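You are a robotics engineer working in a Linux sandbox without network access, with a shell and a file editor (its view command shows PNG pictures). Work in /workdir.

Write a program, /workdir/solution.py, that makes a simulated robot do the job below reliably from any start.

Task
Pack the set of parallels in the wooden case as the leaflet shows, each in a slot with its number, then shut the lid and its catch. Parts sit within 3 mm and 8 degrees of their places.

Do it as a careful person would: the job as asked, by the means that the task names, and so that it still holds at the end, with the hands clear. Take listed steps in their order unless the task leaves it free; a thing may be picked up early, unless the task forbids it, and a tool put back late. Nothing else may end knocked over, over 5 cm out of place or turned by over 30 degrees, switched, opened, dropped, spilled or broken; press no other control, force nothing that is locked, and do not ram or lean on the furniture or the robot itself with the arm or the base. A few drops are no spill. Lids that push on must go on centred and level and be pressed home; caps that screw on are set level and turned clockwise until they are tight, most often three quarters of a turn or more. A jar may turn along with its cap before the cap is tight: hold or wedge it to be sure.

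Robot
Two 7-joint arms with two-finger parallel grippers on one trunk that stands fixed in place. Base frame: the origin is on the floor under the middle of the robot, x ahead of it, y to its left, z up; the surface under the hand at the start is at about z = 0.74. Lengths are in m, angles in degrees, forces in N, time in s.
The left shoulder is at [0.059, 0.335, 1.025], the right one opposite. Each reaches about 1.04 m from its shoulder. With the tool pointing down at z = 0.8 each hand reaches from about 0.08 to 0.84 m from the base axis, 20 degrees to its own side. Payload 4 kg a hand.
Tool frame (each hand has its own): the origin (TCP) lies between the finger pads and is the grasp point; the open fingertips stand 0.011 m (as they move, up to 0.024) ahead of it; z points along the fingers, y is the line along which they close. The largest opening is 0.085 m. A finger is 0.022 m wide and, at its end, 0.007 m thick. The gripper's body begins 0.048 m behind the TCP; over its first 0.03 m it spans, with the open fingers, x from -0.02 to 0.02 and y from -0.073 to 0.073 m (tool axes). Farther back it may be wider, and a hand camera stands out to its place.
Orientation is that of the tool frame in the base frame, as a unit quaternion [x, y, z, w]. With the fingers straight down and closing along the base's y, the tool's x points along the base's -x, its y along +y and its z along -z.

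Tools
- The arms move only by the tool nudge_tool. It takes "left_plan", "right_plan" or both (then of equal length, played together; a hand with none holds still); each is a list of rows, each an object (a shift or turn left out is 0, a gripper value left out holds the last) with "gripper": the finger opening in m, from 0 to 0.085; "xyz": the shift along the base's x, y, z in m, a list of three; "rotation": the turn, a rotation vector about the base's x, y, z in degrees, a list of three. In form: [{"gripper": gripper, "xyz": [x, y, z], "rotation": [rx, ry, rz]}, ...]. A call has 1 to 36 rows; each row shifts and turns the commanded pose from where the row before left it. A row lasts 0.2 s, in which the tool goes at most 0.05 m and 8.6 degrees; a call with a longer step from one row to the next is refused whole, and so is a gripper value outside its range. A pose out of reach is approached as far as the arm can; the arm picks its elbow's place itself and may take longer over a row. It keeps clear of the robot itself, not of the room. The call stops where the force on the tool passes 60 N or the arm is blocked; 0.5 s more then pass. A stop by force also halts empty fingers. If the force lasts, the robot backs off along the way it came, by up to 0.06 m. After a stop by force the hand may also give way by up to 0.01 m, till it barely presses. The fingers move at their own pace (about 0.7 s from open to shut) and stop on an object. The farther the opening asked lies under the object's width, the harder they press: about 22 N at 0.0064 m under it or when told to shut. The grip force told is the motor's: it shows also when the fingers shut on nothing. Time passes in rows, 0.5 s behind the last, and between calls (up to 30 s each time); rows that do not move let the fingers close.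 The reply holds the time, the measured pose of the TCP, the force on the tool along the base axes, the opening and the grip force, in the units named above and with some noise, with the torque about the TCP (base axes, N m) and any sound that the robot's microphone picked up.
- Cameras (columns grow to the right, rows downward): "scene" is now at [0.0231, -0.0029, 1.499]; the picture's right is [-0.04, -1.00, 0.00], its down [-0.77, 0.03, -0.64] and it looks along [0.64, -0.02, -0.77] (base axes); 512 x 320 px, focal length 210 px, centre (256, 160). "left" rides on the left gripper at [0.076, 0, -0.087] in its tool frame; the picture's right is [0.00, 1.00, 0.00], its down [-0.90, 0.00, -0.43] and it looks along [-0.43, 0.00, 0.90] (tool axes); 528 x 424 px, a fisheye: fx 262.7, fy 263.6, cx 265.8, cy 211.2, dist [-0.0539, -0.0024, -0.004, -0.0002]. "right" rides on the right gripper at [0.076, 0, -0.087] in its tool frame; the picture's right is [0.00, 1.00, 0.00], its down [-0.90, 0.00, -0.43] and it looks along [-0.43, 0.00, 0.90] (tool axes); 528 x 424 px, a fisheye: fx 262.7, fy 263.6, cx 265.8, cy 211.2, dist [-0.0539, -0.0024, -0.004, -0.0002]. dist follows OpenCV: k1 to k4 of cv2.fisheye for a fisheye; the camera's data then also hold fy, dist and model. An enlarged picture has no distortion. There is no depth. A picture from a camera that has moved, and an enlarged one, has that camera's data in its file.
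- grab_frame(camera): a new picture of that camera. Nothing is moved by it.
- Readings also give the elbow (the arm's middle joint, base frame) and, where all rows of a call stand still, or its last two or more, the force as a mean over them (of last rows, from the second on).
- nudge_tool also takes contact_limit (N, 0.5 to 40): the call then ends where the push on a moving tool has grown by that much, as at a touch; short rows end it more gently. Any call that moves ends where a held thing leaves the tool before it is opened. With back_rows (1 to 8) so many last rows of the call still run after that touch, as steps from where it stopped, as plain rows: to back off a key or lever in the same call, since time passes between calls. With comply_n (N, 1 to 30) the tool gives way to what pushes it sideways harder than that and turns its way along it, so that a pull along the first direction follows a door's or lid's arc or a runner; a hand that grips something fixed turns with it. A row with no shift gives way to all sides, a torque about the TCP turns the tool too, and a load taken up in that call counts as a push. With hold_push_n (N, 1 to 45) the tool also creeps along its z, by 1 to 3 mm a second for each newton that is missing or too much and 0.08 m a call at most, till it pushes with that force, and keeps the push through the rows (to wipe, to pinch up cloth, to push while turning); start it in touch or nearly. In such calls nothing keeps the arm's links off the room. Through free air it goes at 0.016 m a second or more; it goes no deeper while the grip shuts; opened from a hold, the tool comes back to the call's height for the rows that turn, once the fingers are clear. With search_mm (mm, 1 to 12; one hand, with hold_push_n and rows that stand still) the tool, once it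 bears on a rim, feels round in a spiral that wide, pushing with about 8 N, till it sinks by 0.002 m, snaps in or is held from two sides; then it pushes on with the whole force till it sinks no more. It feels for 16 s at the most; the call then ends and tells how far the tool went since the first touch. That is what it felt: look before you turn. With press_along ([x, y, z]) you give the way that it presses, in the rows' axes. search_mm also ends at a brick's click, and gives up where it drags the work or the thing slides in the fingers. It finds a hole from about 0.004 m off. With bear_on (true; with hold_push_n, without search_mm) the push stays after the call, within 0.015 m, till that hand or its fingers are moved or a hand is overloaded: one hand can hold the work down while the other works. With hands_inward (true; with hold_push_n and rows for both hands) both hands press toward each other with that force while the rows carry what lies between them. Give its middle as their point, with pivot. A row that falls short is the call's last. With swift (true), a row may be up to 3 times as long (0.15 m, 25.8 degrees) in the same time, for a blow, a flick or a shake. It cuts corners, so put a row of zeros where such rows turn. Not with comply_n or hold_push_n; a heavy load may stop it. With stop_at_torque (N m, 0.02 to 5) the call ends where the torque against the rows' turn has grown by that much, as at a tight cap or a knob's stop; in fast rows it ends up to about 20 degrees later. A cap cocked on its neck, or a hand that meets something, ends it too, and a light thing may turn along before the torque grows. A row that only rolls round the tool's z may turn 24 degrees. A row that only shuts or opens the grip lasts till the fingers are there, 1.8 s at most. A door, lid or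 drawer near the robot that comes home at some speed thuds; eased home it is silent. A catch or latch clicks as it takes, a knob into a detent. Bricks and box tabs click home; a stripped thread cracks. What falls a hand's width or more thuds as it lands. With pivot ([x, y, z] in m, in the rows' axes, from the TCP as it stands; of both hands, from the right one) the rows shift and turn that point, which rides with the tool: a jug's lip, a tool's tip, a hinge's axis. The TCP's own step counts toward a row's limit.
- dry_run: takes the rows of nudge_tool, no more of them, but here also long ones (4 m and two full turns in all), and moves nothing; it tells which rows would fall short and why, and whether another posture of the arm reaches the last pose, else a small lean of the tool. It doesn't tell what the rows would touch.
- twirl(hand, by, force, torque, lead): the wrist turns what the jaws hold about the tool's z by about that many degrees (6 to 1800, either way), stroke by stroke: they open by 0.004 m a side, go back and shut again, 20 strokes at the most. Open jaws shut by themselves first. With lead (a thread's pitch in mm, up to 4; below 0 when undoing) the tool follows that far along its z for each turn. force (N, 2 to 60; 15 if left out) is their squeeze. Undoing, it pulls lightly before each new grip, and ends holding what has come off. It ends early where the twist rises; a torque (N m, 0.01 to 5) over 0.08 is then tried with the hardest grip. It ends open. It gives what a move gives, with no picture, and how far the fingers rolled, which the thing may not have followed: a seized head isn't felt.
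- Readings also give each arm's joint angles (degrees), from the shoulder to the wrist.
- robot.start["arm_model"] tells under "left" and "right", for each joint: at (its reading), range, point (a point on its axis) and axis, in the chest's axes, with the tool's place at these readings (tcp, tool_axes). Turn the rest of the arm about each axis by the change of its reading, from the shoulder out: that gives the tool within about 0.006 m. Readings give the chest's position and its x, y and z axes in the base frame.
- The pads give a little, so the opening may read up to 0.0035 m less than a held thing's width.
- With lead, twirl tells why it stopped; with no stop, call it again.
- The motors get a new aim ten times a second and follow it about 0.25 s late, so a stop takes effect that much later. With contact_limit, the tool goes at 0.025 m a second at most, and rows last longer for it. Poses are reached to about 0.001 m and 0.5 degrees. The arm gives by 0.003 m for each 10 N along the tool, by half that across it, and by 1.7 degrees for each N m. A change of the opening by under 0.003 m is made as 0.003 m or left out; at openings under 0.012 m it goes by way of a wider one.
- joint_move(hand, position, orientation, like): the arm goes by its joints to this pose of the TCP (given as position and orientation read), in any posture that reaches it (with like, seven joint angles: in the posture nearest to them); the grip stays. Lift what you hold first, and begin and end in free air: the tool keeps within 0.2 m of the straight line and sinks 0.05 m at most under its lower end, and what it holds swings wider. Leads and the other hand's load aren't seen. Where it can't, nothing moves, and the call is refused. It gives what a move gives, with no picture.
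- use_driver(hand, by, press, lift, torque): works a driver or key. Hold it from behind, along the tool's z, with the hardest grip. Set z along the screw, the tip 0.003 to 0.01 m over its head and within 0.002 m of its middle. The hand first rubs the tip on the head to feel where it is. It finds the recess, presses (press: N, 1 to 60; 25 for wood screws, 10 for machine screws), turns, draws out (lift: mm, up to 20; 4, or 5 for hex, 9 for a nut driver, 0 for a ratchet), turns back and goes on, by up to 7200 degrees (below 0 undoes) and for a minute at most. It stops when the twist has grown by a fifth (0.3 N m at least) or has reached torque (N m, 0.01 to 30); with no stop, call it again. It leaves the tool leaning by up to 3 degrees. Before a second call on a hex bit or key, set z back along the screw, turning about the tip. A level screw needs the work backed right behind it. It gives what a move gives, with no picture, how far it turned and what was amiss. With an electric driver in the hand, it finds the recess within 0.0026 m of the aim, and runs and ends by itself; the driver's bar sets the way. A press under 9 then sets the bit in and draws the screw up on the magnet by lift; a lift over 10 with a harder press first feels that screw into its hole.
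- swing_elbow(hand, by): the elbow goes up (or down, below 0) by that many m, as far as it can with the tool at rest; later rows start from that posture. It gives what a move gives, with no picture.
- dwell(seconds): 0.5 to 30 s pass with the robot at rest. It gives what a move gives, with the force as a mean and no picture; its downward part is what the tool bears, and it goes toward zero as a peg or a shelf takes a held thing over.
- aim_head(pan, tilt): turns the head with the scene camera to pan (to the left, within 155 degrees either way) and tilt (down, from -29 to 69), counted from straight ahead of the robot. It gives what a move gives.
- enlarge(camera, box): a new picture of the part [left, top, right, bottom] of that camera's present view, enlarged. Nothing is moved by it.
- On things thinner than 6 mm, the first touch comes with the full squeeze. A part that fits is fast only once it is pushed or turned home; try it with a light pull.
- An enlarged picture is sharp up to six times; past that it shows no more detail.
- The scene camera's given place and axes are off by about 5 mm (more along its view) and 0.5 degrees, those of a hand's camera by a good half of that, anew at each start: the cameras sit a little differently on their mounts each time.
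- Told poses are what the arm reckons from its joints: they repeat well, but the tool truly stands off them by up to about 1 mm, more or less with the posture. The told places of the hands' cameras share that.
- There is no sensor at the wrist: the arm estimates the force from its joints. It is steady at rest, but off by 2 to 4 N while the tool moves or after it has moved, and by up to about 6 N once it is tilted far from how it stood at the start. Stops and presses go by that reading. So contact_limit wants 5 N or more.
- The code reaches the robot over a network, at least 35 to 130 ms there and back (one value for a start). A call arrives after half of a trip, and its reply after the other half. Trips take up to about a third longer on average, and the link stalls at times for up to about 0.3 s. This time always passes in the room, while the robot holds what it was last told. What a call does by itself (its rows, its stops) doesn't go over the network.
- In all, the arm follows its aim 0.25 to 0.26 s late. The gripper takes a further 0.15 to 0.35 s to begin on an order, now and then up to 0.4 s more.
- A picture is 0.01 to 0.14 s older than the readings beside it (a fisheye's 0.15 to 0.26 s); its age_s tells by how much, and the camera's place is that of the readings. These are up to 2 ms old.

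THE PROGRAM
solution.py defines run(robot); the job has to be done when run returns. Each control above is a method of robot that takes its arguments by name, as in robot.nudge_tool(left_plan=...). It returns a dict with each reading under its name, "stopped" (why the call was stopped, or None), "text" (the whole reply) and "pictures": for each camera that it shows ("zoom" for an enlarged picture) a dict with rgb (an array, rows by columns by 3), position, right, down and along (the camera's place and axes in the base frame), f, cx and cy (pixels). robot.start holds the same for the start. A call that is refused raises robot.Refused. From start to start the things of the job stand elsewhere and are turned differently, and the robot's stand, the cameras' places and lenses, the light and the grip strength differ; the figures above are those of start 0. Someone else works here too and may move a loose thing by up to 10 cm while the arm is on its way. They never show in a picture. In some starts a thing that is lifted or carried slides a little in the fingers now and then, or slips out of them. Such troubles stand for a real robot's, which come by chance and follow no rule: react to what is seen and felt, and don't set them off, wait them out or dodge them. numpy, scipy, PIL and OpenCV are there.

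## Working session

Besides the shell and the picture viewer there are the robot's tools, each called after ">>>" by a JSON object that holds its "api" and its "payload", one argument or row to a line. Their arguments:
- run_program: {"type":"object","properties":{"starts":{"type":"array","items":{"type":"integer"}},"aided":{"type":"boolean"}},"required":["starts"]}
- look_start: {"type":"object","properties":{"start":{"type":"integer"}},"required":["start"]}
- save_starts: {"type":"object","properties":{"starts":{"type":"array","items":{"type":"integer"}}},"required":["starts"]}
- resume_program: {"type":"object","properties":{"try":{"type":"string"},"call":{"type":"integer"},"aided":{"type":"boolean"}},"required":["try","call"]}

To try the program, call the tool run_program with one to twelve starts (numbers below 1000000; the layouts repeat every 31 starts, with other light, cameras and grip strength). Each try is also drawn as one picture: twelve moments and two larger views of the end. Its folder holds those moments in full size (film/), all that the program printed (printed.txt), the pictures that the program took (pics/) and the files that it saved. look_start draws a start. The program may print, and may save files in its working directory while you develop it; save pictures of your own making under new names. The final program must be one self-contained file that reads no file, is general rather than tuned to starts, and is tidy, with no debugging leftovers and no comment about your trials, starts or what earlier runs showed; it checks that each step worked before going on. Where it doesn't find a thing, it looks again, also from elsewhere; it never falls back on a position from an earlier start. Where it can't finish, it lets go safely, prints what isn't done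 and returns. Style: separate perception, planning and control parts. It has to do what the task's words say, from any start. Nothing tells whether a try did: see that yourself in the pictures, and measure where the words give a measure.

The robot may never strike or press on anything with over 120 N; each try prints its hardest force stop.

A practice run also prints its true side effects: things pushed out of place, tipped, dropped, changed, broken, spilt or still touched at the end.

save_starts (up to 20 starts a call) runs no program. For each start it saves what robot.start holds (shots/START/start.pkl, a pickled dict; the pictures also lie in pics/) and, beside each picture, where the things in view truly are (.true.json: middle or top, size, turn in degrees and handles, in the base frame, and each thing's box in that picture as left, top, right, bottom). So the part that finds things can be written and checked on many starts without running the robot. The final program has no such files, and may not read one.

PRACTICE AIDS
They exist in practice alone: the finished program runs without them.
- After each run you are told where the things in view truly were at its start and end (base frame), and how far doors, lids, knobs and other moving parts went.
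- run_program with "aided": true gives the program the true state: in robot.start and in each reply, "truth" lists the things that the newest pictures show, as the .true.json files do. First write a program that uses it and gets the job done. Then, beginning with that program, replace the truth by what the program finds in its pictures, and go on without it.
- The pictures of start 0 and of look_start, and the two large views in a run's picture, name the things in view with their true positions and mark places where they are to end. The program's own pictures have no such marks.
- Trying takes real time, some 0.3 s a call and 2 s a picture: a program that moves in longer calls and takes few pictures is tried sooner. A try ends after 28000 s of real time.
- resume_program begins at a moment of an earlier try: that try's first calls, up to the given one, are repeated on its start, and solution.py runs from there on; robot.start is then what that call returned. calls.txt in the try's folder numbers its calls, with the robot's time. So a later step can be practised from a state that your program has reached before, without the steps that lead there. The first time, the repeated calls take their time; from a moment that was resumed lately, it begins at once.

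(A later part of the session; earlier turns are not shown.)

```bash
cd /workdir && cat src/10_see.py
```

```text
# ======================================================================================
# Perception
# ======================================================================================
def hues(rgb):
    """How red and how blue colours are against their green."""
    rgb = np.log(np.asarray(rgb, np.float32) + 12)
    return rgb[..., [0, 2]] - rgb[..., 1:2]


def bench_tint(rgb):
    """The hue of the green bench top in a camera; all other hues are told from it."""
    hue = hues(cv2.blur(rgb, (3, 3))).reshape(-1, 2)
    tint = np.median(hue[(hue[:, 0] < -0.15) & (hue[:, 1] < 0)], axis=0)
    for _ in range(3):
        tint = np.median(hue[np.linalg.norm(hue - tint, axis=1) < 0.07], axis=0)
    return tint


class View:
    """One picture with its camera, which sits off its told place by the frame `mount`."""

    def __init__(self, picture, mount=None, tint=None, fingers=()):
        self.rgb = picture['rgb']
        axes = np.array([picture['right'], picture['down'], picture['along']]).T
        self.told = Frame(np.array(picture['position']), Rotation.from_matrix(axes).as_matrix())
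        self.camera = self.told if mount is None else self.told @ mount
        self.focal = np.array([picture['f'], picture.get('fy', picture['f'])])
        self.centre = np.array([picture['cx'], picture['cy']]) - 0.5
        self.lens = picture['dist'] if picture.get('model') == 'fisheye' else None
        self.tint, self.fingers = tint, list(fingers)

    def pixels(self, seen):
        """The pixels of points given in the camera's frame."""
        if self.lens is None:
            return self.centre + self.focal * seen[..., :2] / np.maximum(seen[..., 2:], 1e-4)
        off = np.linalg.norm(seen[..., :2], axis=-1, keepdims=True) + 1e-9
        angle = np.minimum(np.arctan2(off, seen[..., 2:]), 1.4)
        bent = angle * np.polyval(np.r_[self.lens[::-1], 1.0], angle ** 2)
        return self.centre + self.focal * bent * seen[..., :2] / off

    def project(self, points):
        return self.pixels(self.camera.local(points))

    def at_height(self, points, z):
        """Where the sight lines to the points pass at a height."""
        sight = points - self.camera.p
        return self.camera.p + sight * (z - self.camera.p[2]) / sight[..., 2:]

    def shows(self, points, screens=(), border=2):
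        """Whether points lie in the picture, hidden neither by the fingers nor by the screens."""
        pixels, size = self.project(points), np.array(self.rgb.shape[1::-1])
        shown = np.all((pixels > border) & (pixels < size - 1 - border), axis=-1)
        for box in self.fingers + list(screens):
            shown &= ~box.hides(self.camera.p, points)
        return shown

    def sample(self, image, points):
        """An image of this view at a two-dimensional array of points; zero outside it."""
        return cv2.remap(image, self.project(points).astype(np.float32), None, cv2.INTER_LINEAR)

    def colours(self, points):
        return self.sample(self.rgb.astype(np.float32), points)

    @cached_property
    def nearest_hues(self):
        rgb = cv2.GaussianBlur(self.rgb.astype(np.float32), (0, 0), 1.0)
        misses = np.linalg.norm(hues(rgb)[:, :, None] - self.tint - list(HUES.values()), axis=-1)
        return np.where(rgb.max(axis=-1) > 35, misses.argmin(axis=-1), -1)

    def mask(self, colours):
        """An image that is 1 where the picture has one of the named colours."""
        return np.float32(np.isin(self.nearest_hues, [list(HUES).index(name) for name in colours]))

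    @cached_property
    def slopes(self):
        """The products xx, xy and yy of how the colours change along x and y of the picture."""
        rgb = cv2.GaussianBlur(np.log(self.rgb.astype(np.float32) + 25), (0, 0), 1.1)
        y, x = np.gradient(rgb, axis=(0, 1))
        return np.dstack([(a * b).mean(axis=-1) for a, b in ((x, x), (x, y), (y, y))])

    def edges(self, points, along):
        """How clearly, from 0 to 1, an edge runs through the points in the given directions."""
        u, v = np.moveaxis(unit(self.project(points + MM * along) - self.project(points) + 1e-9), -1, 0)
        xx, xy, yy = np.moveaxis(self.sample(self.slopes, points), -1, 0)
        astray = np.clip(u * u * xx + 2 * u * v * xy + v * v * yy, 0, xx + yy)
        slope = np.maximum(np.sqrt(xx + yy - astray) - np.sqrt(astray), 0)
        return slope / (slope + 0.06)

    @cached_property
    def lines(self):
        """The long straight lines in an enlarged picture, each as the rays to its two ends."""
        finder, rgb = cv2.createLineSegmentDetector(cv2.LSD_REFINE_STD, 0.6), self.rgb.astype(np.float32)
        images = [90 * (brightness(rgb) - 2.7), 100 * (hues(cv2.blur(rgb, (3, 3)))[..., 0] + 1)]
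        found = [finder.detect(np.clip(image, 0, 255).astype(np.uint8))[0] for image in images]
        ends = np.vstack([np.zeros((0, 1, 4))] + [f for f in found if f is not None]).reshape(-1, 2, 2)
        ends = ends[np.argsort(-np.linalg.norm(ends[:, 0] - ends[:, 1], axis=1))[:110]]
        return np.dstack([(ends - self.centre) / self.focal, np.ones(ends.shape[:2])]) @ self.camera.R.T


class Patch:
    """A rectangle in a frame's xy plane, as a grid on which pictures are laid flat."""

    def __init__(self, frame, half, step):
        self.frame, self.step = frame, step
        self.count = np.round(np.array(half) / step).astype(int)
        x, y = np.meshgrid(*[np.arange(-n, n + 1) * step for n in self.count])
        self.xy = np.stack([x, y], axis=-1)
        self.points = frame(np.stack([x, y, 0 * x], axis=-1))

    def point(self, column, row):
        return self.frame(np.r_[(np.array([column, row]) - self.count) * self.step, 0.0])


def brightness(rgb):
    return np.log(rgb.mean(axis=-1) + 12.0).astype(np.float32)


def peak(scores):
    """The height of a score map's peak, and its column and row to a fraction of a cell."""
    row, column = np.unravel_index(np.argmax(scores), scores.shape)
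    place = []
    for line, k in ((scores[row], column), (scores[:, column], row)):
        inner = 0 < k < len(line) - 1
        bend = 2 * line[k] - line[k - 1] - line[k + 1] if inner else 0.0
        place.append(k + (0.5 * (line[k + 1] - line[k - 1]) / bend if bend > 0 else 0.0))
    return scores[row, column], place


def spread(mask, cells):
    return cv2.dilate(mask.astype(np.uint8), np.ones((2 * cells + 1,) * 2, np.uint8)) > 0


# ---- fitting outlines -----------------------------------------------------------------
# An outline is an array of [point, direction of the edge there], in a thing's own frame.
def trace(lines, count):
    """The outline along some straight lines, each given by its two ends."""
    start, end = np.array(lines, float).swapaxes(0, 1)
    along = unit(end - start)
    points = np.linspace(start + MM * along, end - MM * along, count, axis=1)
    return np.stack(np.broadcast_arrays(points, along[:, None]), axis=2).reshape(-1, 2, 3)


def sides(corners):
    return list(zip(corners, np.roll(corners, 1, axis=0)))


def rectangle(x, y):
    return np.array([[x, y, 0], [-x, y, 0], [-x, -y, 0], [x, -y, 0]])


def climb(score, size):
    """The best of a few numbers between -3 and 3, by differential evolution from zero."""
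    random = np.random.default_rng(0)
    xs = np.clip(random.normal(0, 1.3, (1500, size)), -3, 3) * (random.random((1500, size)) < 0.6)
    scores = score(xs)
    for step in 0.4 * 0.78 ** np.arange(18):
        best = np.argsort(-scores)[:40]
        a, b, c = xs[random.choice(best, (3, 350))]
        young = np.where(random.random(a.shape) < 0.7, a, b) + random.random((350, 1)) ** 2 * (b - c)
        young = np.clip(young + random.normal(0, step, a.shape) * (random.random(a.shape) < 0.5), -3, 3)
        xs, scores = np.vstack([xs[best], young]), np.r_[scores[best], score(young)]
    return xs[np.argmax(scores)]


def fit_outline(views, outlines, frame, freedom, screens=()):
    """The frame near the given one that lays the outlines on the pictures' edges.

    `freedom` says how far it is likely off: three shifts and three turns in its own axes.
    Also returned is how clearly each point of the outlines then shows.
    """
    outlines = [o[view.shows(frame(o[:, 0]), screens)] for view, o in zip(views, outlines)]
    if min(len(o) for o in outlines) < 8:
        return frame, np.zeros(1)

    def support(xs):
        origins = frame(xs[:, None, :3] * freedom[:3])
        axes = (frame.R @ turn(xs[:, 3:] * freedom[3:])).transpose(0, 2, 1)
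        return np.hstack([view.edges(origins + o[:, 0] @ axes, o[:, 1] @ axes)
                          for view, o in zip(views, outlines)])

    x = climb(lambda xs: support(xs).mean(axis=1) - 0.015 * np.log1p(xs ** 2).sum(axis=1), 6)
    fitted = frame @ Frame(x[:3] * freedom[:3], turn(x[3:] * freedom[3:]))
    log(fit=(outlines, fitted, support(x[None])[0]))
    return fitted, support(x[None])[0]


def leeway(x, y, z, roll, pitch, yaw):
    """A freedom for a fit, from millimetres and degrees."""
    return np.array([x * MM, y * MM, z * MM, roll * DEG, pitch * DEG, yaw * DEG])


# ---- the case -------------------------------------------------------------------------
def case_patterns(step):
    """The open case from above: the shades of its insert, and where it is of wood."""
    fine = Patch(Frame(np.zeros(3)), (CASE_HALF + 10 * MM) // step * step, step / 4)
    x, y = np.abs(fine.xy[..., 0]), fine.xy[..., 1]
    shade = np.ones(x.shape, np.float32)
    for slot_y in SLOT_Y.values():
        shade[(np.abs(x - SLOT_X) < 24 * MM) & (np.abs(y - slot_y + 8.3 * MM) < 2.8 * MM)] = 0.8
        shade[(np.abs(x - SLOT_X) < SLOT_LENGTH / 2) & (np.abs(y - slot_y) < SLOT_WIDTH / 2)] = 0
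    shade[(x < POCKET_SIZE[0] / 2) & (np.abs(y - POCKET_Y) < POCKET_SIZE[1] / 2)] = 0
    shade[np.hypot(x, y - HOLE_Y) < HOLE_RADIUS] = 0
    wood = (x < CASE_HALF[0]) & (y > -CASE_HALF[1]) & (np.abs(fine.xy) > INSERT_HALF).any(axis=-1)
    return [cv2.GaussianBlur(np.float32(pattern), (0, 0), 2.5)[::4, ::4] for pattern in (shade, wood)]


def match_case(view, around, half, yaws, step):
    """The best place for the open case near a frame, and how well it fits (up to 1)."""
    shade, wood = case_patterns(step)
    inner = (slice(int(20 * MM / step), -int(20 * MM / step)),) * 2
    patch = Patch(around, (half, half), step)
    rgb = view.colours(patch.points)
    light, warmth = brightness(rgb), np.log((rgb[..., 0] + 12) / (rgb[..., 2] + 12))
    flat = np.dstack([np.clip(light - cv2.GaussianBlur(light, (0, 0), 20 * MM / step), -0.6, 0.3),
                      np.clip(warmth - view.tint[0] + view.tint[1], 0.4, 0.8)]).astype(np.float32)
    noise = np.random.default_rng(0).normal(0, 0.01, flat.shape).astype(np.float32)
    middle, best = tuple(patch.count.astype(float)), (-1.0, None)
    for yaw in yaws:
        turned = noise + cv2.warpAffine(flat, cv2.getRotationMatrix2D(middle, yaw / DEG, 1),
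                                        light.shape, borderValue=(0.0, 0.4))
        score, place = peak(cv2.matchTemplate(turned[inner][..., 0], shade[inner], cv2.TM_CCOEFF_NORMED)
                            + cv2.matchTemplate(turned[..., 1], wood, cv2.TM_CCOEFF_NORMED))
        if score / 2 > best[0]:
            shift = (np.array(place) + np.array(wood.shape[::-1]) // 2 - patch.count) * step
            best = score / 2, around @ Frame.level(0, 0, 0, yaw) @ Frame(np.r_[shift, 0.0])
    return best


def find_case(view):
    """The open case anywhere on the bench, or None."""
    bench = Frame.level(0.65, 0.0, INSERT_Z)
    _, rough = match_case(view, bench, 0.47, np.arange(0, 360, 3) * DEG, 3 * MM)
    yaws = [side + k * DEG for side in (0, np.pi) for k in range(-3, 4)]
    score, case = match_case(view, rough, 0.2, yaws, 1.5 * MM)
    return case if score > 0.4 else None


def case_outline():
    """The printed triangles, with two points on each side, and the border of the insert."""
    width, height = ARROW_SIZE
    arrow = np.array([[-width / 2, -height / 3, 0], [width / 2, -height / 3, 0], [0, 2 * height / 3, 0]])
    return np.vstack([trace(sides(place + arrow), 5).reshape(3, 5, 2, 3)[:, 1::2].reshape(-1, 2, 3)
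                      for place in ARROWS] + [trace(sides(rectangle(*INSERT_HALF)), 20)])


def refine_case(view, case, near, screens, calibrated=True):
    """The case's frame to a few tenths of a millimetre around a point of it, or None."""
    about = Frame(case.local(near) * [1, 1, 0])
    outline = case_outline() - [about.p, np.zeros(3)]
    level = Frame(np.r_[case.p[:2], INSERT_Z], case.R)
    freedom = leeway(2, 2, 0.4, 0, 0, 0.6) if calibrated else leeway(2, 2, 3, 0.3, 0.3, 0.6)
    fitted, support = fit_outline([view], [outline], level @ about, freedom, screens)
    return fitted @ about.inverse() if np.sum(support > 0.3) >= max(20, 0.75 * len(support)) else None


def refine_shut_case(view, case):
    """The case's frame by the top of its shut lid, or None if the lid is not seen to be shut."""
    outline = trace(sides(rectangle(*CASE_HALF) + LID_DEPTH * UP), 30)
    fitted, support = fit_outline([view], [outline], case, leeway(3, 3, 0.5, 0, 0, 1))
    log('  shut', show(case.inverse() @ fitted), len(support), np.mean(support > 0.3))
    return fitted if np.sum(support > 0.3) >= max(30, 0.7 * len(support)) else None


def find_arrows(view, case, search):
    """Which of the insert's printed triangles show near their places, and at which pixels."""
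    step, (width, height) = 0.2 * MM, ARROW_SIZE
    fine = Patch(Frame(np.zeros(3)), (4.6 * MM, 4.8 * MM), step / 4)
    rise = fine.xy[..., 1] / height + 1 / 3 + 0.1
    inside = (rise > 0) & (np.abs(fine.xy[..., 0]) < width / 2 * (1 - rise))
    pattern = cv2.GaussianBlur(np.float32(~inside), (0, 0), 6)[::4, ::4]
    mask = np.float32(spread(inside, 16) & (rise < 0.95))[::4, ::4]
    lift = np.array([0.0, 0.1 * height, 0.0])
    found, pixels = [], []
    for k in np.flatnonzero(view.shows(case(ARROWS), border=12)):
        patch = Patch(case @ Frame(ARROWS[k] + lift), fine.count * fine.step + search, step)
        flat = view.colours(patch.points).mean(axis=-1)
        scores = cv2.matchTemplate(flat, pattern, cv2.TM_CCOEFF_NORMED, mask=mask)
        score, place = peak(np.nan_to_num(scores, nan=0.0, posinf=0.0, neginf=0.0))
        if score > 0.82 and 0 < min(place) and max(place) < len(scores) - 1:
            middle = patch.point(*(place + np.array(pattern.shape[::-1]) // 2))
            found.append(k)
            pixels.append(view.project(middle - case.R @ lift))
    return np.array(found, int), np.array(pixels).reshape(-1, 2)


def fit_mount(views, cases):
    """How a hand's camera sits off its told place, from views of the case at several turns."""
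    arrows = [find_arrows(view, case, 1.5 * MM) for view, case in zip(views, cases)]
    doubt = np.concatenate([[3 * MM] * 3, [0.3 * DEG] * 3, [0.1] * 3,
                            np.tile([0.5 * MM] * 3 + [0.08 * DEG] * 3, len(views))])

    def frames(x):
        x = x * doubt
        case = Frame.level(*cases[0].p[:2] + x[6:8], INSERT_Z, cases[0].yaw + x[8])
        strays = [Frame(stray[:3], turn(stray[3:])) for stray in x[9:].reshape(-1, 6)]
        return Frame(x[:3], turn(x[3:6])), case, strays

    def misses(x):
        mount, case, strays = frames(x)
        seen = [view.pixels((view.told @ stray @ mount).local(case(ARROWS[found]))) - pixels
                for view, stray, (found, pixels) in zip(views, strays, arrows)]
        return np.r_[np.concatenate(seen).ravel() / 0.3, x]

    return frames(least_squares(misses, np.zeros(len(doubt))).x)[:2]
```

```bash
cd /workdir && cat src/12_see_parts.py; cat dev/log.py dev/drops.py dev/cfg.py dev/rec.sh dev/build.sh dev/ed.py dev/lib.py
```

```text
# ---- the bench and the loose parts ----------------------------------------------------
def blobs(mask, least):
    count, labels, stats, _ = cv2.connectedComponentsWithStats(mask.astype(np.uint8))
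    return [labels == k for k in range(1, count) if stats[k, cv2.CC_STAT_AREA] >= least]


def footprint(points):
    """The least level rectangle around some points: its frame, length and width."""
    middle, spans, angle = cv2.minAreaRect(points[:, :2].astype(np.float32))
    yaw = wrap((angle + (90 if spans[0] < spans[1] else 0)) * DEG, np.pi)
    return Frame.level(*middle, points[0, 2], yaw), max(spans), min(spans)


def blanked(view, image, boxes):
    """A copy of an image of a view, with zeros where the boxes and the fingers show."""
    image = image.copy()
    for box in list(boxes) + view.fingers:
        pixels = np.clip(view.project(box.points(0.03)), -2000, 2000).astype(np.int32)
        cv2.fillConvexPoly(image, cv2.convexHull(pixels), 0)
    return image


class BenchMap:
    """A picture laid flat on the bench, without the parts of it that some boxes take up."""

    def __init__(self, view, screens):
        self.view = view
        self.patch = Patch(Frame.level(0.67, 0.0, TABLE_Z), (0.42, 0.66), 1.5 * MM)
        rgb = view.colours(self.patch.points)
        clear = blanked(view, np.ones(view.rgb.shape[:2], np.float32), screens)
        self.seen = (view.sample(clear, self.patch.points) > 0.5) & (rgb.max(axis=-1) > 45)
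        self.red, self.blue = np.moveaxis(cv2.blur(hues(rgb), (2, 2)) - view.tint, -1, 0)
        self.green = self.seen & (np.hypot(self.red, self.blue) < 0.13)
        self.light = brightness(rgb) - np.median(brightness(rgb)[self.green])

    def racks(self):
        """The blue racks on the green, each with a mark for how well it shows."""
        blue = ~spread(~spread(self.seen & (self.blue > 0.45), 8), 8)
        for blob in blobs(blue, 4000):
            top = self.view.at_height(self.patch.points[blob], TABLE_Z + RACK_SIZE[2])
            frame, length, width = footprint(top)
            miss = abs(length - RACK_SIZE[0]) + abs(width - RACK_SIZE[1])
            around = spread(blob, 10) & ~spread(blob, 4) & self.seen & (self.blue < 0.4)
            if miss < 0.06 and self.green[around].sum() > 0.4 * around.sum():
                sight = frame.p - self.view.camera.p
                yield 1 - 10 * miss + 0.3 * np.linalg.norm(sight[:2]) / sight[2], frame

    def top(self):
        """Points of the bench that show green."""
        return self.patch.points[~spread(~self.green, 4)][:, :2]

    def leaflet(self, bench):
        """The two ends of the foot of the leaflet, where it stands on the bench, or None."""
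        paper = self.seen & (self.light > 0.25) & (np.hypot(self.red - 0.35, self.blue - 0.08) < 0.2)
        paper &= bench.distance(self.patch.points) < 0
        paper = ~spread(~spread(spread(~spread(~paper, 3), 3), 6), 6)
        sheets = blobs(paper, 2500)
        if not sheets:
            return None
        points = self.patch.points[max(sheets, key=np.sum)]
        foot = points[points[:, 0] < points[:, 0].min() + 0.03]
        return foot.min(axis=0), foot.max(axis=0)


def block_outline(size, eye):
    """The edges of a block that an eye sees; the face that looks at it counts the most."""
    half, faces = np.array(size) / 2, []
    for axis, sign in itertools.product(range(3), (1, -1)):
        spans = np.delete(np.diag(half), axis, axis=0)
        centre = sign * half[axis] * np.eye(3)[axis] - half[2] * UP
        sight = unit(eye - centre)
        u, v = spans - np.outer(spans @ sight, sight)
        breadth = 2 * np.linalg.norm(np.cross(u, v)) / max(np.linalg.norm(u), np.linalg.norm(v))
        if sign * sight[axis] > 0 and breadth > 1.5 * MM:
            faces.append((sign * sight[axis], sides(centre + rectangle(1, 1)[:, :2] @ spans)))
    lines = {}
    for rank, (_, edges) in enumerate(sorted(faces, key=lambda face: -face[0])):
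        for a, b in edges:
            lines.setdefault(tuple((a + b).round(6)), trace([(a, b)], 4 if rank else 12))
    return np.vstack(list(lines.values()))


def bottle_outline(height, eye):
    """The rims and the flanks of the oil bottle that an eye sees."""
    cap, body = BOTTLE.top[0] / 2, BOTTLE.size[0] / 2
    outward = np.array([heading(a * DEG) for a in range(0, 360, 15)])
    parts = []
    for radius, depth, whole in ((cap, 0, eye[2] > 0), (cap, CAP_HEIGHT, False),
                                 (body, BOTTLE_SHOULDER, eye[2] > 0), (body, height, eye[2] < -height)):
        rim = np.stack([radius * outward - depth * UP, np.cross(UP, outward)], axis=1)
        parts.append(rim[whole | (outward @ eye > radius)])
    if np.linalg.norm(eye[:2]) > 0.3 * np.linalg.norm(eye):
        across = unit(np.cross(UP, eye))
        parts.append(trace([(s * r * across - a * UP, s * r * across - b * UP) for s in (1, -1)
                            for r, a, b in ((cap, 0, CAP_HEIGHT), (body, BOTTLE_SHOULDER, height))], 5))
    return np.vstack(parts)


def fit_part(views, kind, frame, freedom, screens=(), sunk=0.0):
    """A part's frame near the given one, and how clearly it shows there, from 0 to 1.

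    The freedom counts in level axes, x heading the way of the part's.
    """
    level, height = Frame.level(*frame.p, frame.yaw), kind.height - sunk
    tilt, eyes = level.inverse() @ frame, [frame.local(view.camera.p) for view in views]
    outlines = [bottle_outline(height, eye) if kind.is_round
                else block_outline((*kind.size[:2], height), eye) for eye in eyes]
    fitted, support = fit_outline(views, [o @ tilt.R.T for o in outlines], level, freedom, screens)
    return fitted @ tilt, support.mean()


def fit_held(view, kind, frame):
    """The frame of a part in the fingers: as it was gripped, slid down or, seldom, turned."""
    fits, pitch = [], 1.2 if kind.is_round else 0.15
    for drop, freedom, doubt in ((0, leeway(0.8, 0.4, 0.3, 0, pitch, 0.2), 0.0),
                                 (5, leeway(0.8, 0.4, 1.4, 0, pitch, 0.2), 0.04),
                                 (3, leeway(2.0, 0.4, 2.5, 0, 3.0, 0.2), 0.1)):
        fitted, clear = fit_part([view], kind, frame.shifted(-drop * MM * UP), freedom)
        fits.append((clear - doubt, fitted))
    log('  held', [(round(c, 2), show(frame.inverse() @ f)) for c, f in fits])
    clear, fitted = max(fits, key=lambda fit: fit[0])
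    return fitted if clear > 0.3 else frame


def find_at_seat(view, kind, seat, screens):
    """The seat if a part shows in it; its frame if it rests on the rim; None if it is not there."""
    lying = [(seat, 0.6), (seat.shifted(RECESS_DEPTH * UP), 1.5)]
    for end in () if kind.is_round else (-1, 1):
        foot = seat([end * kind.size[0] / 2, 0.0, -kind.height])
        tilted = seat.turned(end * RECESS_DEPTH / kind.size[0] * seat.R[:, 1], foot)
        lying.append((tilted.shifted(-end * 3 * MM * seat.R[:, 0]), 2.0))
    fits = [fit_part([view], kind, frame, leeway(along, 0.7, 0.3, 0, 0.1, 0.3), screens, RECESS_DEPTH)
            for frame, along in lying]
    log('  seated', np.round([fit[1] for fit in fits], 2), show(seat.inverse() @ fits[0][0]))
    frame, clear = max([(seat, fits[0][1])] + fits[1:], key=lambda fit: fit[1])
    return frame if clear > 0.3 else None


def find_parallels(view, rack):
    """For each parallel that stands across a rack, its frame and clearness if of each size."""
    kind, step = PARALLELS[34], 0.5 * MM
    around = Frame.level(*rack.p[:2], RACK_FLOOR_Z + kind.height, rack.yaw + np.pi / 2)
    fine = Patch(around, np.array(kind.top) / 2 + 4 * MM, step)
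    pattern = np.float32((np.abs(fine.xy) < np.array(kind.top) / 2).all(axis=-1))
    places = Patch(around, (12 * MM, RACK_SIZE[0] / 2 + 10 * MM), step)
    flat = view.colours(Patch(around, (fine.count + places.count) * step, step).points).mean(axis=-1)
    scores = cv2.matchTemplate(flat, cv2.GaussianBlur(pattern, (0, 0), 1.0), cv2.TM_CCOEFF_NORMED)
    outline, found = trace(sides(rectangle(*np.array(kind.top) / 2)), 12), []
    while scores.max() > 0.45:
        _, (column, row) = peak(scores)
        scores[max(int(row) - 20, 0):int(row) + 21] = 0
        fits = []
        for kind in PARALLELS.values():
            top = Frame(view.at_height(places.point(column, row), RACK_FLOOR_Z + kind.height), around.R)
            frame, support = fit_outline([view], [outline], top, leeway(2, 0.6, 0, 0, 0, 0.7))
            fits.append((frame, support.mean()))
        if max(clear for _, clear in fits) > 0.45:
            found.append(fits)
    return found


def name_parallels(found):
    """The parts that best explain such fits, with at most a pair of each size."""
    clear = np.array([[clear for _, clear in fits] for fits in found]).reshape(-1, len(SIZES))
    rows, columns = linear_sum_assignment(np.repeat(clear, 2, axis=1), maximize=True)
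    return [Part(PARALLELS[SIZES[k]], found[row][k][0]) for row, k in zip(rows, columns // 2)]


# ---- searching for a part that may lie anyhow -----------------------------------------
def sightings(view, kind, top, screens):
    """Points of the bench where a wide picture has the colour of a kind, with the areas."""
    patch = Patch(Frame(np.r_[top.frame.p[:2], TABLE_Z + 10 * MM]), top.half[:2] - 15 * MM, 1.5 * MM)
    mask = view.sample(blanked(view, view.mask(kind.colours), screens), patch.points) > 0.5
    for blob in blobs(spread(mask, 3), 100):
        solid = blob & ~spread(~mask, 1)
        if solid.sum() > 5:
            yield patch.points[solid].mean(axis=0), (blob & mask).sum() * patch.step ** 2


def frame_along(origin, x):
    """A frame with a given x axis and a level y axis."""
    y = unit(np.cross(UP, x) + 1e-9)
    return Frame(origin, np.array([x, y, np.cross(x, y)]).T)


def gaps(points, boxes):
    return np.min([box.distance(points) for box in boxes], axis=0)


def free_edges(views, length, solids):
    """Frames on edges of a length that stand free of the known solids, x along them."""
    ends = []
    for a, b in itertools.combinations(views, 2):
        normals = unit(np.cross(b.lines[:, 0], b.lines[:, 1]))
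        depths = normals @ (b.camera.p - a.camera.p) / (a.lines @ normals.T)
        ends.append((a.camera.p + a.lines[:, :, None] * depths[..., None]).swapaxes(1, 2).reshape(-1, 2, 3))
    ends = np.vstack(ends)
    middles, spans = ends.mean(axis=1), ends[:, 1] - ends[:, 0]
    sizes = np.linalg.norm(spans, axis=1)
    likely = ((np.abs(middles[:, 2] - TABLE_Z - 0.055) < 0.055) & (np.abs(spans[:, 2]) < 0.6 * sizes)
              & (sizes > 0.25 * length) & (sizes < 1.1 * length))
    likely[likely] = gaps(middles[likely], solids) > 2 * MM
    if not likely.any():
        return []
    middles, ways = middles[likely, None][:30000], unit(spans[likely, None])[:30000]
    points = middles + ways * np.linspace(-length, length, 81)[:, None]
    support = np.mean([view.edges(points, ways) for view in views], axis=0)
    scores = sliding_window_view(support, 45, axis=1) @ np.r_[-2, -2, np.ones(41), -2, -2] / 41
    frames = []
    for k in np.argsort(-scores.max(axis=1))[:400]:
        middle, way = points[k, scores[k].argmax() + 22], ways[k, 0]
        tips = middle + np.outer([-0.5, 0.5], length * way)
        if len(frames) < 24 and all(np.abs(frame.local(tips)[:, 1:]).max() > 2 * MM for frame in frames):
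            frames.append(frame_along(middle, way))
    return frames


def rate_blocks(views, half, middles, axes):
    """How well blocks at many frames show: with clear edges, and with no edge on their faces."""
    total = 0.0
    for view in views:
        eyes = np.einsum('ni,nij->nj', view.camera.p - middles, axes)
        for signs, weight in (((-1, 1), 1.0), ((-0.6, 0, 0.6), -0.5)):
            sums = np.zeros((2, len(middles)))
            for along, out in itertools.permutations(range(3), 2):
                across = 3 - along - out
                if weight < 0 and half[across] < 5 * MM:
                    continue
                for sign, side in itertools.product(signs, (-1, 1)):
                    local = np.zeros((int(half[along] / (5 * MM)) + 1, 3))
                    local[:, along] = np.linspace(-1, 1, len(local) + 2)[1:-1]
                    local[:, across], local[:, out] = sign, side
                    points = middles[:, None] + (local * half) @ axes.transpose(0, 2, 1)
                    facing = np.clip(side * unit(eyes)[:, out], 0, 0.3)
                    sums += facing * np.array([view.edges(points, axes[:, None, :, along]).sum(axis=1),
                                               np.full(len(middles), len(local))])
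            total = total + weight * sums[0] / np.maximum(sums[1], 0.3)
    return total / len(views)


def block_guesses(views, kind, solids, floors):
    """Frames in which the pictures may show a block that is not yet known, the likeliest first."""
    half, guesses = np.array(kind.size) / 2, []
    rolls = turn(np.outer(np.arange(0, 360, 2) * DEG, [1, 0, 0]))
    corners = Box(Frame(np.zeros(3)), half).points(30 * MM)
    for edge, side in itertools.product(free_edges(views, kind.size[0], solids), (-1, 1)):
        axes = edge.R @ rolls
        middles = edge.p - axes @ (half * [0, side, 1])
        points = middles[:, None] + corners @ axes.transpose(0, 2, 1)
        rests = (gaps(points, floors).min(axis=1) > -2.5 * MM) & (gaps(points, solids).min(axis=1) < 5 * MM)
        if rests.any():
            rates = rate_blocks(views, half, middles[rests], axes[rests])
            middle = Frame(middles[rests][rates.argmax()], axes[rests][rates.argmax()])
            guesses.append((rates.max(), middle @ Frame(half[2] * UP)))
    log('  guesses', np.round(sorted([g[0] for g in guesses])[::-1][:8], 2))
    return [frame for rate, frame in sorted(guesses, key=lambda guess: -guess[0])[:4] if rate > 0.15]


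def bottle_guesses(views, near, screens):
    """Frames in which the pictures may show the oil bottle, by its red cap and amber body."""
    def carve(colours, middle, half):
        masks = [blanked(view, view.mask(colours), screens) for view in views]
        patch = Patch(Frame(np.r_[middle[:2], TABLE_Z]), (half, half), 1.5 * MM)
        points = patch.points + np.arange(0, 0.09, 1.5 * MM)[:, None, None, None] * UP
        flat = points.reshape(-1, points.shape[2], 3)
        votes = np.sum([view.sample(mask, flat) > 0.5 for view, mask in zip(views, masks)], axis=0)
        return points, votes.reshape(points.shape[:3])

    points, votes = carve(('cap', 'stone'), near, 0.12)
    fill = uniform_filter(votes ** 2.0, 7) - uniform_filter(votes ** 2.0, 21)
    if fill.max() < 1:
        return []
    cap = points[np.unravel_index(fill.argmax(), fill.shape)]
    cap = points[(np.linalg.norm(points - cap, axis=-1) < 12 * MM) & (votes == votes.max())].mean(axis=0)
    points, votes = carve(('oil',), cap, 0.04)
    body = points[(np.linalg.norm(points - cap, axis=-1) < 40 * MM) & (votes >= max(votes.max(), 2))]
    ways = [UP] + ([unit(cap - body.mean(axis=0)), unit((cap - body.mean(axis=0)) * [1, 1, 0])] if len(body) else [])
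    return [frame_along(cap + CAP_HEIGHT / 2 * way, way) @ Frame(np.zeros(3), turn([0.0, np.pi / 2, 0.0]))
            for way in ways]


def flipped(kind, frame):
    return frame @ Frame(-kind.height * UP, turn([np.pi, 0.0, 0.0]))


def ink_under_top(views, kind, frame):
    """How much print shows where a parallel has its number, just under its top."""
    ink = []
    for view in views:
        face = np.array([0.0, np.sign(frame.local(view.camera.p)[1]) * kind.size[1] / 2, -5 * MM])
        patch = Patch(frame @ Frame(face, turn([np.pi / 2, 0.0, 0.0])), (7 * MM, 1.5 * MM), 0.25 * MM)
        ink.append(brightness(view.colours(patch.points)).std())
    return np.median(ink)


def settled(kind, frame):
    """The frame made level and set on the floor under it, as far as it nearly is so."""
    corners, axis = kind.box(frame).points(), np.abs(frame.R[2]).argmax()
    tilt = np.cross(frame.R[:, axis] * np.sign(frame.R[2, axis]), UP)
    level = frame.turned(tilt, corners.mean(axis=0))
    if np.linalg.norm(kind.box(level).points() - corners, axis=1).max() > 2 * MM:
        return frame
    rises = FLOORS - kind.box(level).points()[:, 2].min()
    rise = rises[np.abs(rises).argmin()]
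    return level.shifted(rise * UP) if abs(rise) < 2 * MM else level


def colour_share(views, kind, frame, screens):
    """How much of a block's uppermost face the pictures show, and in the block's colour."""
    half, axis = np.array(kind.size) / 2, np.abs(frame.R[2]).argmax()
    out = np.eye(3)[axis]
    face = Box(kind.box(frame).frame @ Frame(np.sign(frame.R[2, axis]) * half * out), (half - MM) * (1 - out))
    points = face.points(4 * MM)[None]
    return np.mean([view.sample(view.mask(kind.colours), points) * view.shows(points, screens) for view in views])


def find_part(views, kind, near, screens, solids, floors):
    """The frame of a part, however it lies, that some close pictures show; or None.

    The solids are all that is known to be there; the floors are the same less their recesses.
    """
    if kind.is_round:
        fits = [fit_part(views, kind, guess, leeway(2, 2, 3, 6, 6, 6), screens)
                for guess in bottle_guesses(views, near, screens)]
    else:
        fits = [fit_part(views, kind, guess, leeway(2, 0.6, 0.6, 2, 0.7, 0.5), screens)
                for guess in block_guesses(views, kind, solids, floors)]
        log('  colour', [round(float(colour_share(views, kind, f, screens)), 2) for f, c in fits])
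        fits = [fit for fit in fits if colour_share(views, kind, fit[0], screens) > 0.25]
    log('  find', [(round(float(c), 2), f.p.round(3).tolist()) for f, c in fits])
    frame, clear = max(fits, key=lambda fit: fit[1], default=(None, 0.0))
    if clear < 0.33:
        return None
    if not kind.is_round:
        ways, lying = (frame, flipped(kind, frame)), kind is not STONE and abs(frame.R[2, 2]) < 0.95
        frame = max(ways, key=lambda way: ink_under_top(views, kind, way) if lying else way.R[2, 2])
    return settled(kind, frame)



import pickle, time
np.set_printoptions(precision=4, suppress=True, linewidth=200, legacy='1.25')
LOG = {'file': open('log.txt', 'w', buffering=1), 'n': -2, 'time': 0.0}


def show(frame):
    if frame is None: return None
    return np.r_[frame.p / MM, Rotation.from_matrix(frame.R).as_rotvec(degrees=True)].round(1).tolist()


def log(*words, picture=None, arm=None, reply=None, plan=None, job=None, **_):
    if job is not None: LOG['job'] = job
    if plan is not None and LOG.get('plans'): words = ('plan', plan)
    if reply is not None:
        LOG['time'] = reply['time_s']
        heard = [l for l in reply['text'].split('\n') if 'heard' in l]
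        stop = reply['stopped'] and 'changed by as much' not in reply['stopped']
        if stop or heard or 'out of reach' in reply['text']:
            words = ('!!', arm.hand, reply['stopped'], heard, 'out of reach' in reply['text'] and 'OUT OF REACH', arm.read('joint angles'))
    if picture is not None:
        LOG['n'] += 1
        meta = {k: v for k, v in picture.items() if k != 'rgb'}
        job = LOG.get('job'); b = job and job.bench
        state = b and dict(case=(b.case.p, b.case.R), top=(b.top.frame.p, b.top.half), racks=[(r.p, r.R) for r in b.racks], lid=b.lid, leaflets=[(l.frame.p, l.frame.R, l.half) for l in b.leaflets],
                           parts=[(p.kind.name, p.frame.p, p.frame.R, p.seat) for p in b.parts])
        load = arm.load and (arm.load.kind.name, arm.load.frame.p, arm.load.frame.R)
        if LOG['n'] > 0:
            pickle.dump((meta, arm.hand, (arm.tool.p, arm.tool.R), (arm.mount.p, arm.mount.R), arm.tint, arm.opening, state, load), open(f'v{LOG["n"]:03d}.pkl', 'wb'))
    if words:
        print(f'{LOG["time"]:6.1f} v{LOG["n"]:03d}', *words, file=LOG['file'])


# ---- practice harness: lets parts fall at random moments of their carries ----
DROP = {'p': 0.5, 'rows': None, 'rng': None, 'probes': 0, 'kinds': None}


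class Proxy:
    def __init__(self, robot):
        self._r, self.truth = robot, []
        self.start, self.Refused = robot.start, robot.Refused

    def __getattr__(self, name):
        def call(**k):
            r = getattr(self._r, name)(**k)
            if r.get('pictures') and r.get('truth'):
                self.truth = r['truth'] if isinstance(r['truth'], list) else r['truth']['things']
            return r
        return call


def truth_of(kind):
    ts = [t for t in LOG['robot'].truth if abs(sorted(t['size'])[1] - sorted(kind.size)[1]) < 0.0015 and abs(max(t['size']) - max(kind.size)) < 0.004]
    return [(t['centre'], t['yaw'], t['tilt']) for t in ts]


_log = log
def log(*words, probe=None, **k):
    if probe and DROP['probes'] > 0:
        DROP['probes'] -= 1
        job = LOG['job']; arm = min(job.arms, key=lambda a: a.aim[2])
        LOG['robot'].grab_frame(camera=arm.hand); LOG['n'] += 1
        words = ('  probe', probe, arm.read('grip_width'), [(round(t['size'][2] * 1000), t['tilt']) for t in LOG['robot'].truth if 'parallel' in t['name'] and case_box(job.bench.case).distance(np.array(t['centre'])) < 0.03])
    if words and words[0] == 'FOUND':
        kind = next(k for k in (STONE, BOTTLE, *PARALLELS.values()) if k.name == words[1])
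        words += ('TRUE', truth_of(kind))
    _log(*words, **k)


_carry = Packer.carry
def carry(self, arm, tool, rest=2):
    rng = DROP['rng']
    if arm.way_out.any() and DROP['armed'] and rng.random() < DROP['p']:
        DROP['share'] = -1 if rng.random() < 0.22 else rng.random()
    DROP['armed'] = False
    try:
        _carry(self, arm, tool, rest)
    finally:
        DROP['share'] = None
Packer.carry = carry

_grasp = Packer.grasp
def grasp(self, arm, move, in_air=False):
    DROP['armed'] = not move.part.astray or move.part.kind in (STONE, BOTTLE) and move.part.kind not in DROP['done']
    DROP['done'].append(move.part.kind)
    if move.part.astray: log('  astray', 'onward' if move.onward else 'seat' if move.seat is not None else 'relay', in_air, 'width', round(move.grip.width / MM, 1), 'play', move.grip.play, 'tool z', (move.start @ move.grip.tool).R[:, 2].round(2))
    return _grasp(self, arm, move, in_air)
Packer.grasp = grasp

_play = Arm.play
def play(self, poses, opening=None, **options):
    share = DROP.get('share')
    if share is None or self.load is None or (share >= 0 and len(poses) < 6):
        return _play(self, poses, opening, **options)
    DROP['share'] = None
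    k = 0 if share < 0 else int(share * (len(poses) - 3))
    poses = np.vstack([poses, poses[-1:], poses[-1:]])[:k + 4]
    if k > 28:
        _play(self, poses[:k - 28]); poses = poses[k - 28:]; k = 28
    part = np.vstack([self.aim, poses]); axes = Rotation.from_matrix(pose_axes(part))
    rows = [{'xyz': a.tolist(), 'rotation': b.tolist()} for a, b in zip(np.diff(part[:, :3], axis=0), (axes[1:] * axes[:-1].inv()).as_rotvec(degrees=True))]
    rows[k]['gripper'] = min(self.opening + 0.008, 0.085)
    self.reading = self.robot.nudge_tool(**{f'{self.hand}_plan': rows}); self.aim = part[-1]
    log(reply=self.reading, arm=self)
    kind, self.load, self.opening = self.load.kind, None, rows[k]['gripper']
    log('DROP', kind.name, round(share, 2), self.tool.p.round(3), 'case', LOG['job'].bench.case.local(self.tool.p).round(3))
    raise Lost(kind, self.tool.p, 'was let fall')
Arm.play = play


def run(robot):
    LOG['robot'] = robot = Proxy(robot)
    DROP.update(rng=np.random.default_rng(int(abs(robot.start['left_position'][0]) * 1e4) + SEED), done=[], armed=False, probes=PROBES)
    job = Job(robot)
    log(job=job)
    globals()['print'] = lambda *a, **k: __import__('builtins').print(*a, **k) if 'file' in k else None
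    job.survey()
    for name, step in [('tools', job.pack_tools)] + [(kind.name, partial(job.pack, kind)) for kind in PARALLELS.values()]:
        try:
            step()
        except (Trouble, robot.Refused) as trouble:
            log('FAILED', name, trouble)
            for arm in job.arms:
                if arm.load is not None: arm.release(0.06)
        if LOG['time'] > LIMIT: break
    job.stand_clear()

SEED, PROBES, LIMIT = 1, 15, 900
#!/bin/bash
# rec.sh RUN [width]: the recovery lines of the logs
for d in /workdir/runs/$1*; do echo "== ${d##*/}"; grep "DROP\|FOUND\|TROUBLE\|FAILED\|astray\|!!\|PUSH\|STOPPED" $d/log.txt | grep -v "was let fall" | sed 's/ mm parallel//; s/array//g; s/  */ /g' | awk '$1>'${3:-125} | uniq -f2 | cut -c1-${2:-200}; done
#!/bin/bash
# build.sh [extra files...]: joins src/*.py (+ extras) into solution.py
cd /workdir; cat src/*.py "$@" > solution.py; python3 -m py_compile solution.py && wc -l solution.py
python3 dev/names.py
def sub(p,old,new,n=1):
    p='/workdir/src/'+p; s=open(p).read(); assert s.count(old)>=1,(p,old); open(p,'w').write(s.replace(old,new,n))
def cut(p,start,end,new):
    p='/workdir/src/'+p; s=open(p).read(); a=s.index(start); b=s.index(end,a) if end else len(s); open(p,'w').write(s[:a]+new+s[b:])
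import sys,json,glob,pickle,cv2,numpy as np
np.set_printoptions(precision=4,suppress=True,linewidth=200)
for f in sorted(glob.glob('/workdir/src/*.py')): exec(compile(open(f).read(),f,'exec'))
def pic(path):
    path=path[:-4] if path.endswith('.png') else path
    d=json.load(open(path+'.json')); d={k:(np.array(v) if isinstance(v,list) else v) for k,v in d.items()}
    d['rgb']=cv2.imread(path+'.png')[:,:,::-1].copy(); return d
def draw_box(im,view,box,col=(0,0,255),s=1):
    c=np.array(list(itertools.product(*[(-h,h) for h in box.half])))
    for i in range(8):
        for j in range(i):
            if (c[i]!=c[j]).sum()==1:
                u=(view.project(box.frame(np.linspace(c[i],c[j],12)))+0.5)*s-0.5
                cv2.polylines(im,[(u*16).astype(np.int32)],False,col,1,cv2.LINE_AA,4)
def bgr(view,s=1): return cv2.resize(view.rgb[:,:,::-1].copy(),None,fx=s,fy=s,interpolation=cv2.INTER_CUBIC)
def log(*a,**k):
    if 'fit' in k: globals()['DEBUG']=k['fit']
def show(frame):
    return None if frame is None else np.r_[frame.p / MM, Rotation.from_matrix(frame.R).as_rotvec(degrees=True)].round(2).tolist()
def pngs(run): return [f for f in sorted(glob.glob(f'/workdir/runs/{run}/pics/*.png'),key=lambda f:int(f.split('/')[-1].split('_')[0])) if not f.split('/')[-1].startswith('000')]
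def vload(run,n):
    """view number n of a run as the program had it: (view, tool)"""
    meta,hand,tool,mount,tint,*more=pickle.load(open(f'/workdir/runs/{run}/v{n:03d}.pkl','rb')); tool=Frame(*tool)
    axes=np.array([meta['right'],meta['down'],meta['along']]).T@CAMERA_AXES.T
    p={**meta,'rgb':cv2.imread(pngs(run)[n-1])[:,:,::-1].copy(),'position':tool.p+axes@CAMERA_PLACE}
    v=View(p,Frame(*mount),tint,finger_boxes(tool,more[0] if more else 0.085)); v.bench=v.load=None
    if more and more[1]:
        d=more[1]; racks=[Frame(*r) for r in d['racks']]
        v.bench=Bench(Box(Frame(d['top'][0]),d['top'][1]),racks,[Box(Frame(p,R),h) for p,R,h in d.get('leaflets',[])],Frame(*d['case']),[Part(KINDS[k],Frame(p,R),s) for k,p,R,s in d['parts']],d['lid'])
    if more and more[2]: v.load=Part(KINDS[more[2][0]],Frame(*more[2][1:]))
    return v,tool
KINDS={k.name:k for k in (STONE,BOTTLE,*PARALLELS.values())}
def draw_fit(im,view,s=1,k=0):
    outlines,frame,sup=DEBUG; o=outlines[k]; sup=sup[sum(len(x) for x in outlines[:k]):]
    for p,v in zip(view.project(frame(o[:,0])),sup): cv2.circle(im,tuple((((p+.5)*s-.5)*16).astype(int)),24,(0,int(255*min(1,v*2)),int(255*max(0,1-v*2))),-1,cv2.LINE_AA,4)
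```

```bash
cd /workdir && sed -n '/^def find_route/,/^def eyes_over/p' old_src_016/20_plan.py; cat dev/sim.py; cat /tmp/t23.py; cat /tmp/t32.py; cat /tmp/t33.py; cat dev/vv.py
```

```text
def find_route(reach, start, goal, balls, boxes):
    """Poses that lead from start to goal clear of the boxes, by a lazily checked roadmap."""
    ends = np.array([start, goal])
    room = np.minimum(reach.clearance(ends, balls, boxes) - 1.5 * MM, CLEARANCE)
    slack = np.minimum(reach.slack(ends) - 0.15, 0.0)
    nodes, free, random = [start, goal], {}, np.random.default_rng(1)

    def is_free(i, j):
        if (i, j) not in free:
            poses = between(nodes[i], nodes[j])
            near = pose_distance(ends[:, None], poses[None])
            needed = np.minimum((room[:, None] + 0.12 * near).min(axis=0), CLEARANCE)
            least = min([slack[k] for k in (i, j) if k < 2], default=0.0)
            free[i, j] = (reach.slack(poses).min() >= least
                          and np.all(reach.clearance(poses, balls, boxes) >= needed))
        return free[i, j]

    def shortest():
        poses = np.array(nodes)
        to_goal = pose_distance(poses, goal)
        queue, done = [(to_goal[0], 0.0, (0,))], set()
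        while queue:
            _, cost, path = heapq.heappop(queue)
            if path[-1] in done or (len(path) > 1 and not is_free(*path[-2:])):
                continue
            if path[-1] == 1:
                return [nodes[k] for k in path[1:]]
            done.add(path[-1])
            costs = cost + pose_distance(poses, nodes[path[-1]]) + 0.03
            for k in set(range(len(nodes))) - done:
                heapq.heappush(queue, (costs[k] + to_goal[k], costs[k], path + (k,)))
        return None

    if is_free(0, 1):
        return [goal]
    extra = [end + np.r_[0, 0, up, 0, 0, 0] for end in ends for up in (0.03, 0.07, 0.14, 0.25)]
    for spread in (0.08, 0.14, 0.2):
        for _ in range(70):
            pose = start + random.random() * (goal - start)
            pose[:2] += random.normal(0, spread, 2)
            pose[2] = random.uniform(TABLE_Z + 0.12, TABLE_Z + 0.38)
            pose[3] += random.normal(0, 3 * spread)
            extra.append(reach.leaned(pose))
        extra = np.array(extra)
        usable = (reach.slack(extra) > 0) & (reach.clearance(extra, balls, boxes) > CLEARANCE)
        nodes.extend(extra[usable])
        route, extra = shortest(), []
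        if route:
            return route
    raise Trouble('no clear way for the arm')


def eyes_over(point, height):
# offline planning on the known layouts
exec(open('/workdir/dev/lib.py').read())
sys.path.insert(0,'/workdir/dev'); from layouts import layout
import time
REACHES=[Reach([0.059,0.335,1.025]),Reach([0.059,-0.335,1.025])]
def bench_of(s):
    cx,cy,yaw,x0,yl,_=layout(s)
    case=Frame.level(cx,cy,INSERT_Z,yaw*DEG)@Frame(np.array([0,0.003,0]))
    top=Box.spanning(Frame(np.zeros(3)),[x0-0.09,yl-0.70,0],[x0+0.51,yl+0.26,2])
    racks=[Frame.level(x0+0.112,y,TABLE_Z+0.015) for y in (yl,yl-0.54)]
    b=Bench(top,racks,[leaflet_box([x0+0.295,yl-0.085],[0,yl+0.26])],case)
    for y,order in ((yl,(26,18,38,22,34,46,30,42)),(yl-0.54,(22,30,18,42,26,38,46,34))):
        for k,size in enumerate(order): b.parts.append(Part(PARALLELS[size],Frame.level(x0+0.032*k,y,RACK_FLOOR_Z+size*MM,np.pi/2)))
    return b
exec(open('/workdir/dev/sim.py').read())
rng=np.random.default_rng(int(sys.argv[1]))
for i in range(12):
    s=int(rng.integers(31)); b=bench_of(s)
    b.place_case(b.case.shifted(np.array([min(0,0.66-b.case.p[0]),0,0])))
    kind=[PARALLELS[46],PARALLELS[22],BOTTLE,STONE][i%4]
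    b.parts=[p for p in b.parts if p.kind is not kind]
    while True:
        f=Frame.level(rng.uniform(.45,.75),rng.uniform(-.3,.3),TABLE_Z if i<8 else INSERT_Z,rng.uniform(0,7))@Frame(kind.size[1]/2*UP,turn([np.pi/2,0,0]))
        if gaps(kind.box(f).points(0.01),b.boxes()[1:]).min()>-1e-6 and (i<8 or np.abs(b.case.local(kind.box(f).points())[:,:2]/CASE_HALF).max()<1): break
    b.note(kind,f); t=time.time()
    try:
        m=plan_next(REACHES,b,kind)[0]; o=m.onward
        print(s,kind.name,f.p.round(2),m.reach.shoulder[1],round(m.cost,1),np.round(show(m.grip.tool)[:3]),m.goal.p.round(2),round(m.goal.yaw/DEG),o and (round(o.cost,1),show(o.grip.tool)[:3]),round(time.time()-t,1))
    except Trouble as e: print(s,kind.name,f.p.round(2),e,round(gaps(kind.box(f).points(0.01),b.boxes(without=b.parts[-1])[1:]).min(),3),round(time.time()-t,1))
exec(open('/workdir/dev/sim.py').read())
tiles=[]
for s in map(int,sys.argv[1:]):
    b=bench_of(s)
    for leg in plan_case_shifts(REACHES,b): b.place_case(b.case.shifted(leg))
    im=np.full((330,480,3),255,np.uint8); U=lambda p:np.c_[(0.62-np.atleast_2d(p)[:,1])*430,(1.1-np.atleast_2d(p)[:,0])*430].astype(np.int32)
    def poly(box,c): cv2.polylines(im,[cv2.convexHull(U(box.points()))],True,c,1)
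    poly(b.top,(0,160,0))
    for box in b.fixtures()+[case_box(b.case)]+lid_boxes(b.case,LID_OPEN)[:2]: poly(box,(120,120,120))
    out=[]
    for size in SIZES:
        kind=PARALLELS[size]
        for _ in range(2):
            m=plan_moves(REACHES,b,b.loose(kind),top_grips(kind))[0]; b.parts.remove(m.part)
            if size in (46,30,18):
                load=Part(kind,m.grip.tool.inverse()); pts=load.box().points(15*MM); balls=np.vstack([hand_balls(0.004),np.c_[pts,0*pts[:,0]]])
                st=m.reach.pose(m.start.shifted(LIFT*UP)@m.grip.tool); g=m.reach.pose(m.goal.shifted(door_shift(b.case,m.goal))@m.grip.tool)
                t=time.process_time(); r=np.array([st]+find_route(m.reach,st,g,balls,b.boxes(),b.hazard)); t=time.process_time()-t
                c={46:(0,0,255),30:(0,140,255),18:(255,0,0)}[size]; cv2.polylines(im,[U(r)],False,c,1,cv2.LINE_AA)
                for p in r[1:-1]: cv2.putText(im,str(int((p[2]-TABLE_Z)*100)),tuple(U(p)[0].tolist()),0,.35,c)
                out.append((round(t,1),len(r)-1))
            b.parts.append(Part(kind,b.case@kind.seat(m.seat),m.seat))
    print(s,out); cv2.putText(im,str(s),(5,15),0,.5,0); tiles.append(im)
cv2.imwrite('/workdir/pics/a.png',np.vstack([np.hstack(tiles[i:i+3]) for i in range(0,len(tiles),3)]))
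exec(open('/workdir/dev/sim.py').read())
for s in map(int,sys.argv[1:]):
    b=bench_of(s); t=time.process_time(); legs=plan_case_shifts(REACHES,b); t=time.process_time()-t
    for leg in legs: b.place_case(b.case.shifted(leg))
    out=[]; costs=[]
    for size in SIZES:
        kind=PARALLELS[size]
        for _ in range(2):
            ms=plan_moves(REACHES,b,b.loose(kind),top_grips(kind))
            if not ms: ms=plan_moves(REACHES,b,b.loose(kind),all_top_grips(kind)); out.append('ALL')
            if not ms: out.append(f'FAIL{size}'); continue
            m=ms[0]; b.parts.remove(m.part); b.parts.append(Part(kind,b.case@kind.seat(m.seat),m.seat)); costs.append(m.cost)
    print(s,(sum(legs,0*UP)[:2]/MM).round(),f'{t:.0f}s max {max(costs):.1f}',*out,end=' | ',flush=True)
# vv.py ncol size run:n run:n ... : montage of numbered views of several runs into pics/a.png
import sys,glob,subprocess
def P(run): return [f for f in sorted(glob.glob(f'/workdir/runs/{run}/pics/*.png'),key=lambda f:int(f.split('/')[-1].split('_')[0])) if not f.split('/')[-1].startswith('000')]
F=[]
for a in sys.argv[3:]:
    r,ns=a.split(':'); r=r.replace('_','_start')
    F+=[P(r)[int(n)-1 if int(n)>0 else int(n)] for n in ns.split(',')]
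subprocess.run(['python3','/workdir/dev/mont.py','/workdir/pics/a.png',sys.argv[1],sys.argv[2]]+F)
```

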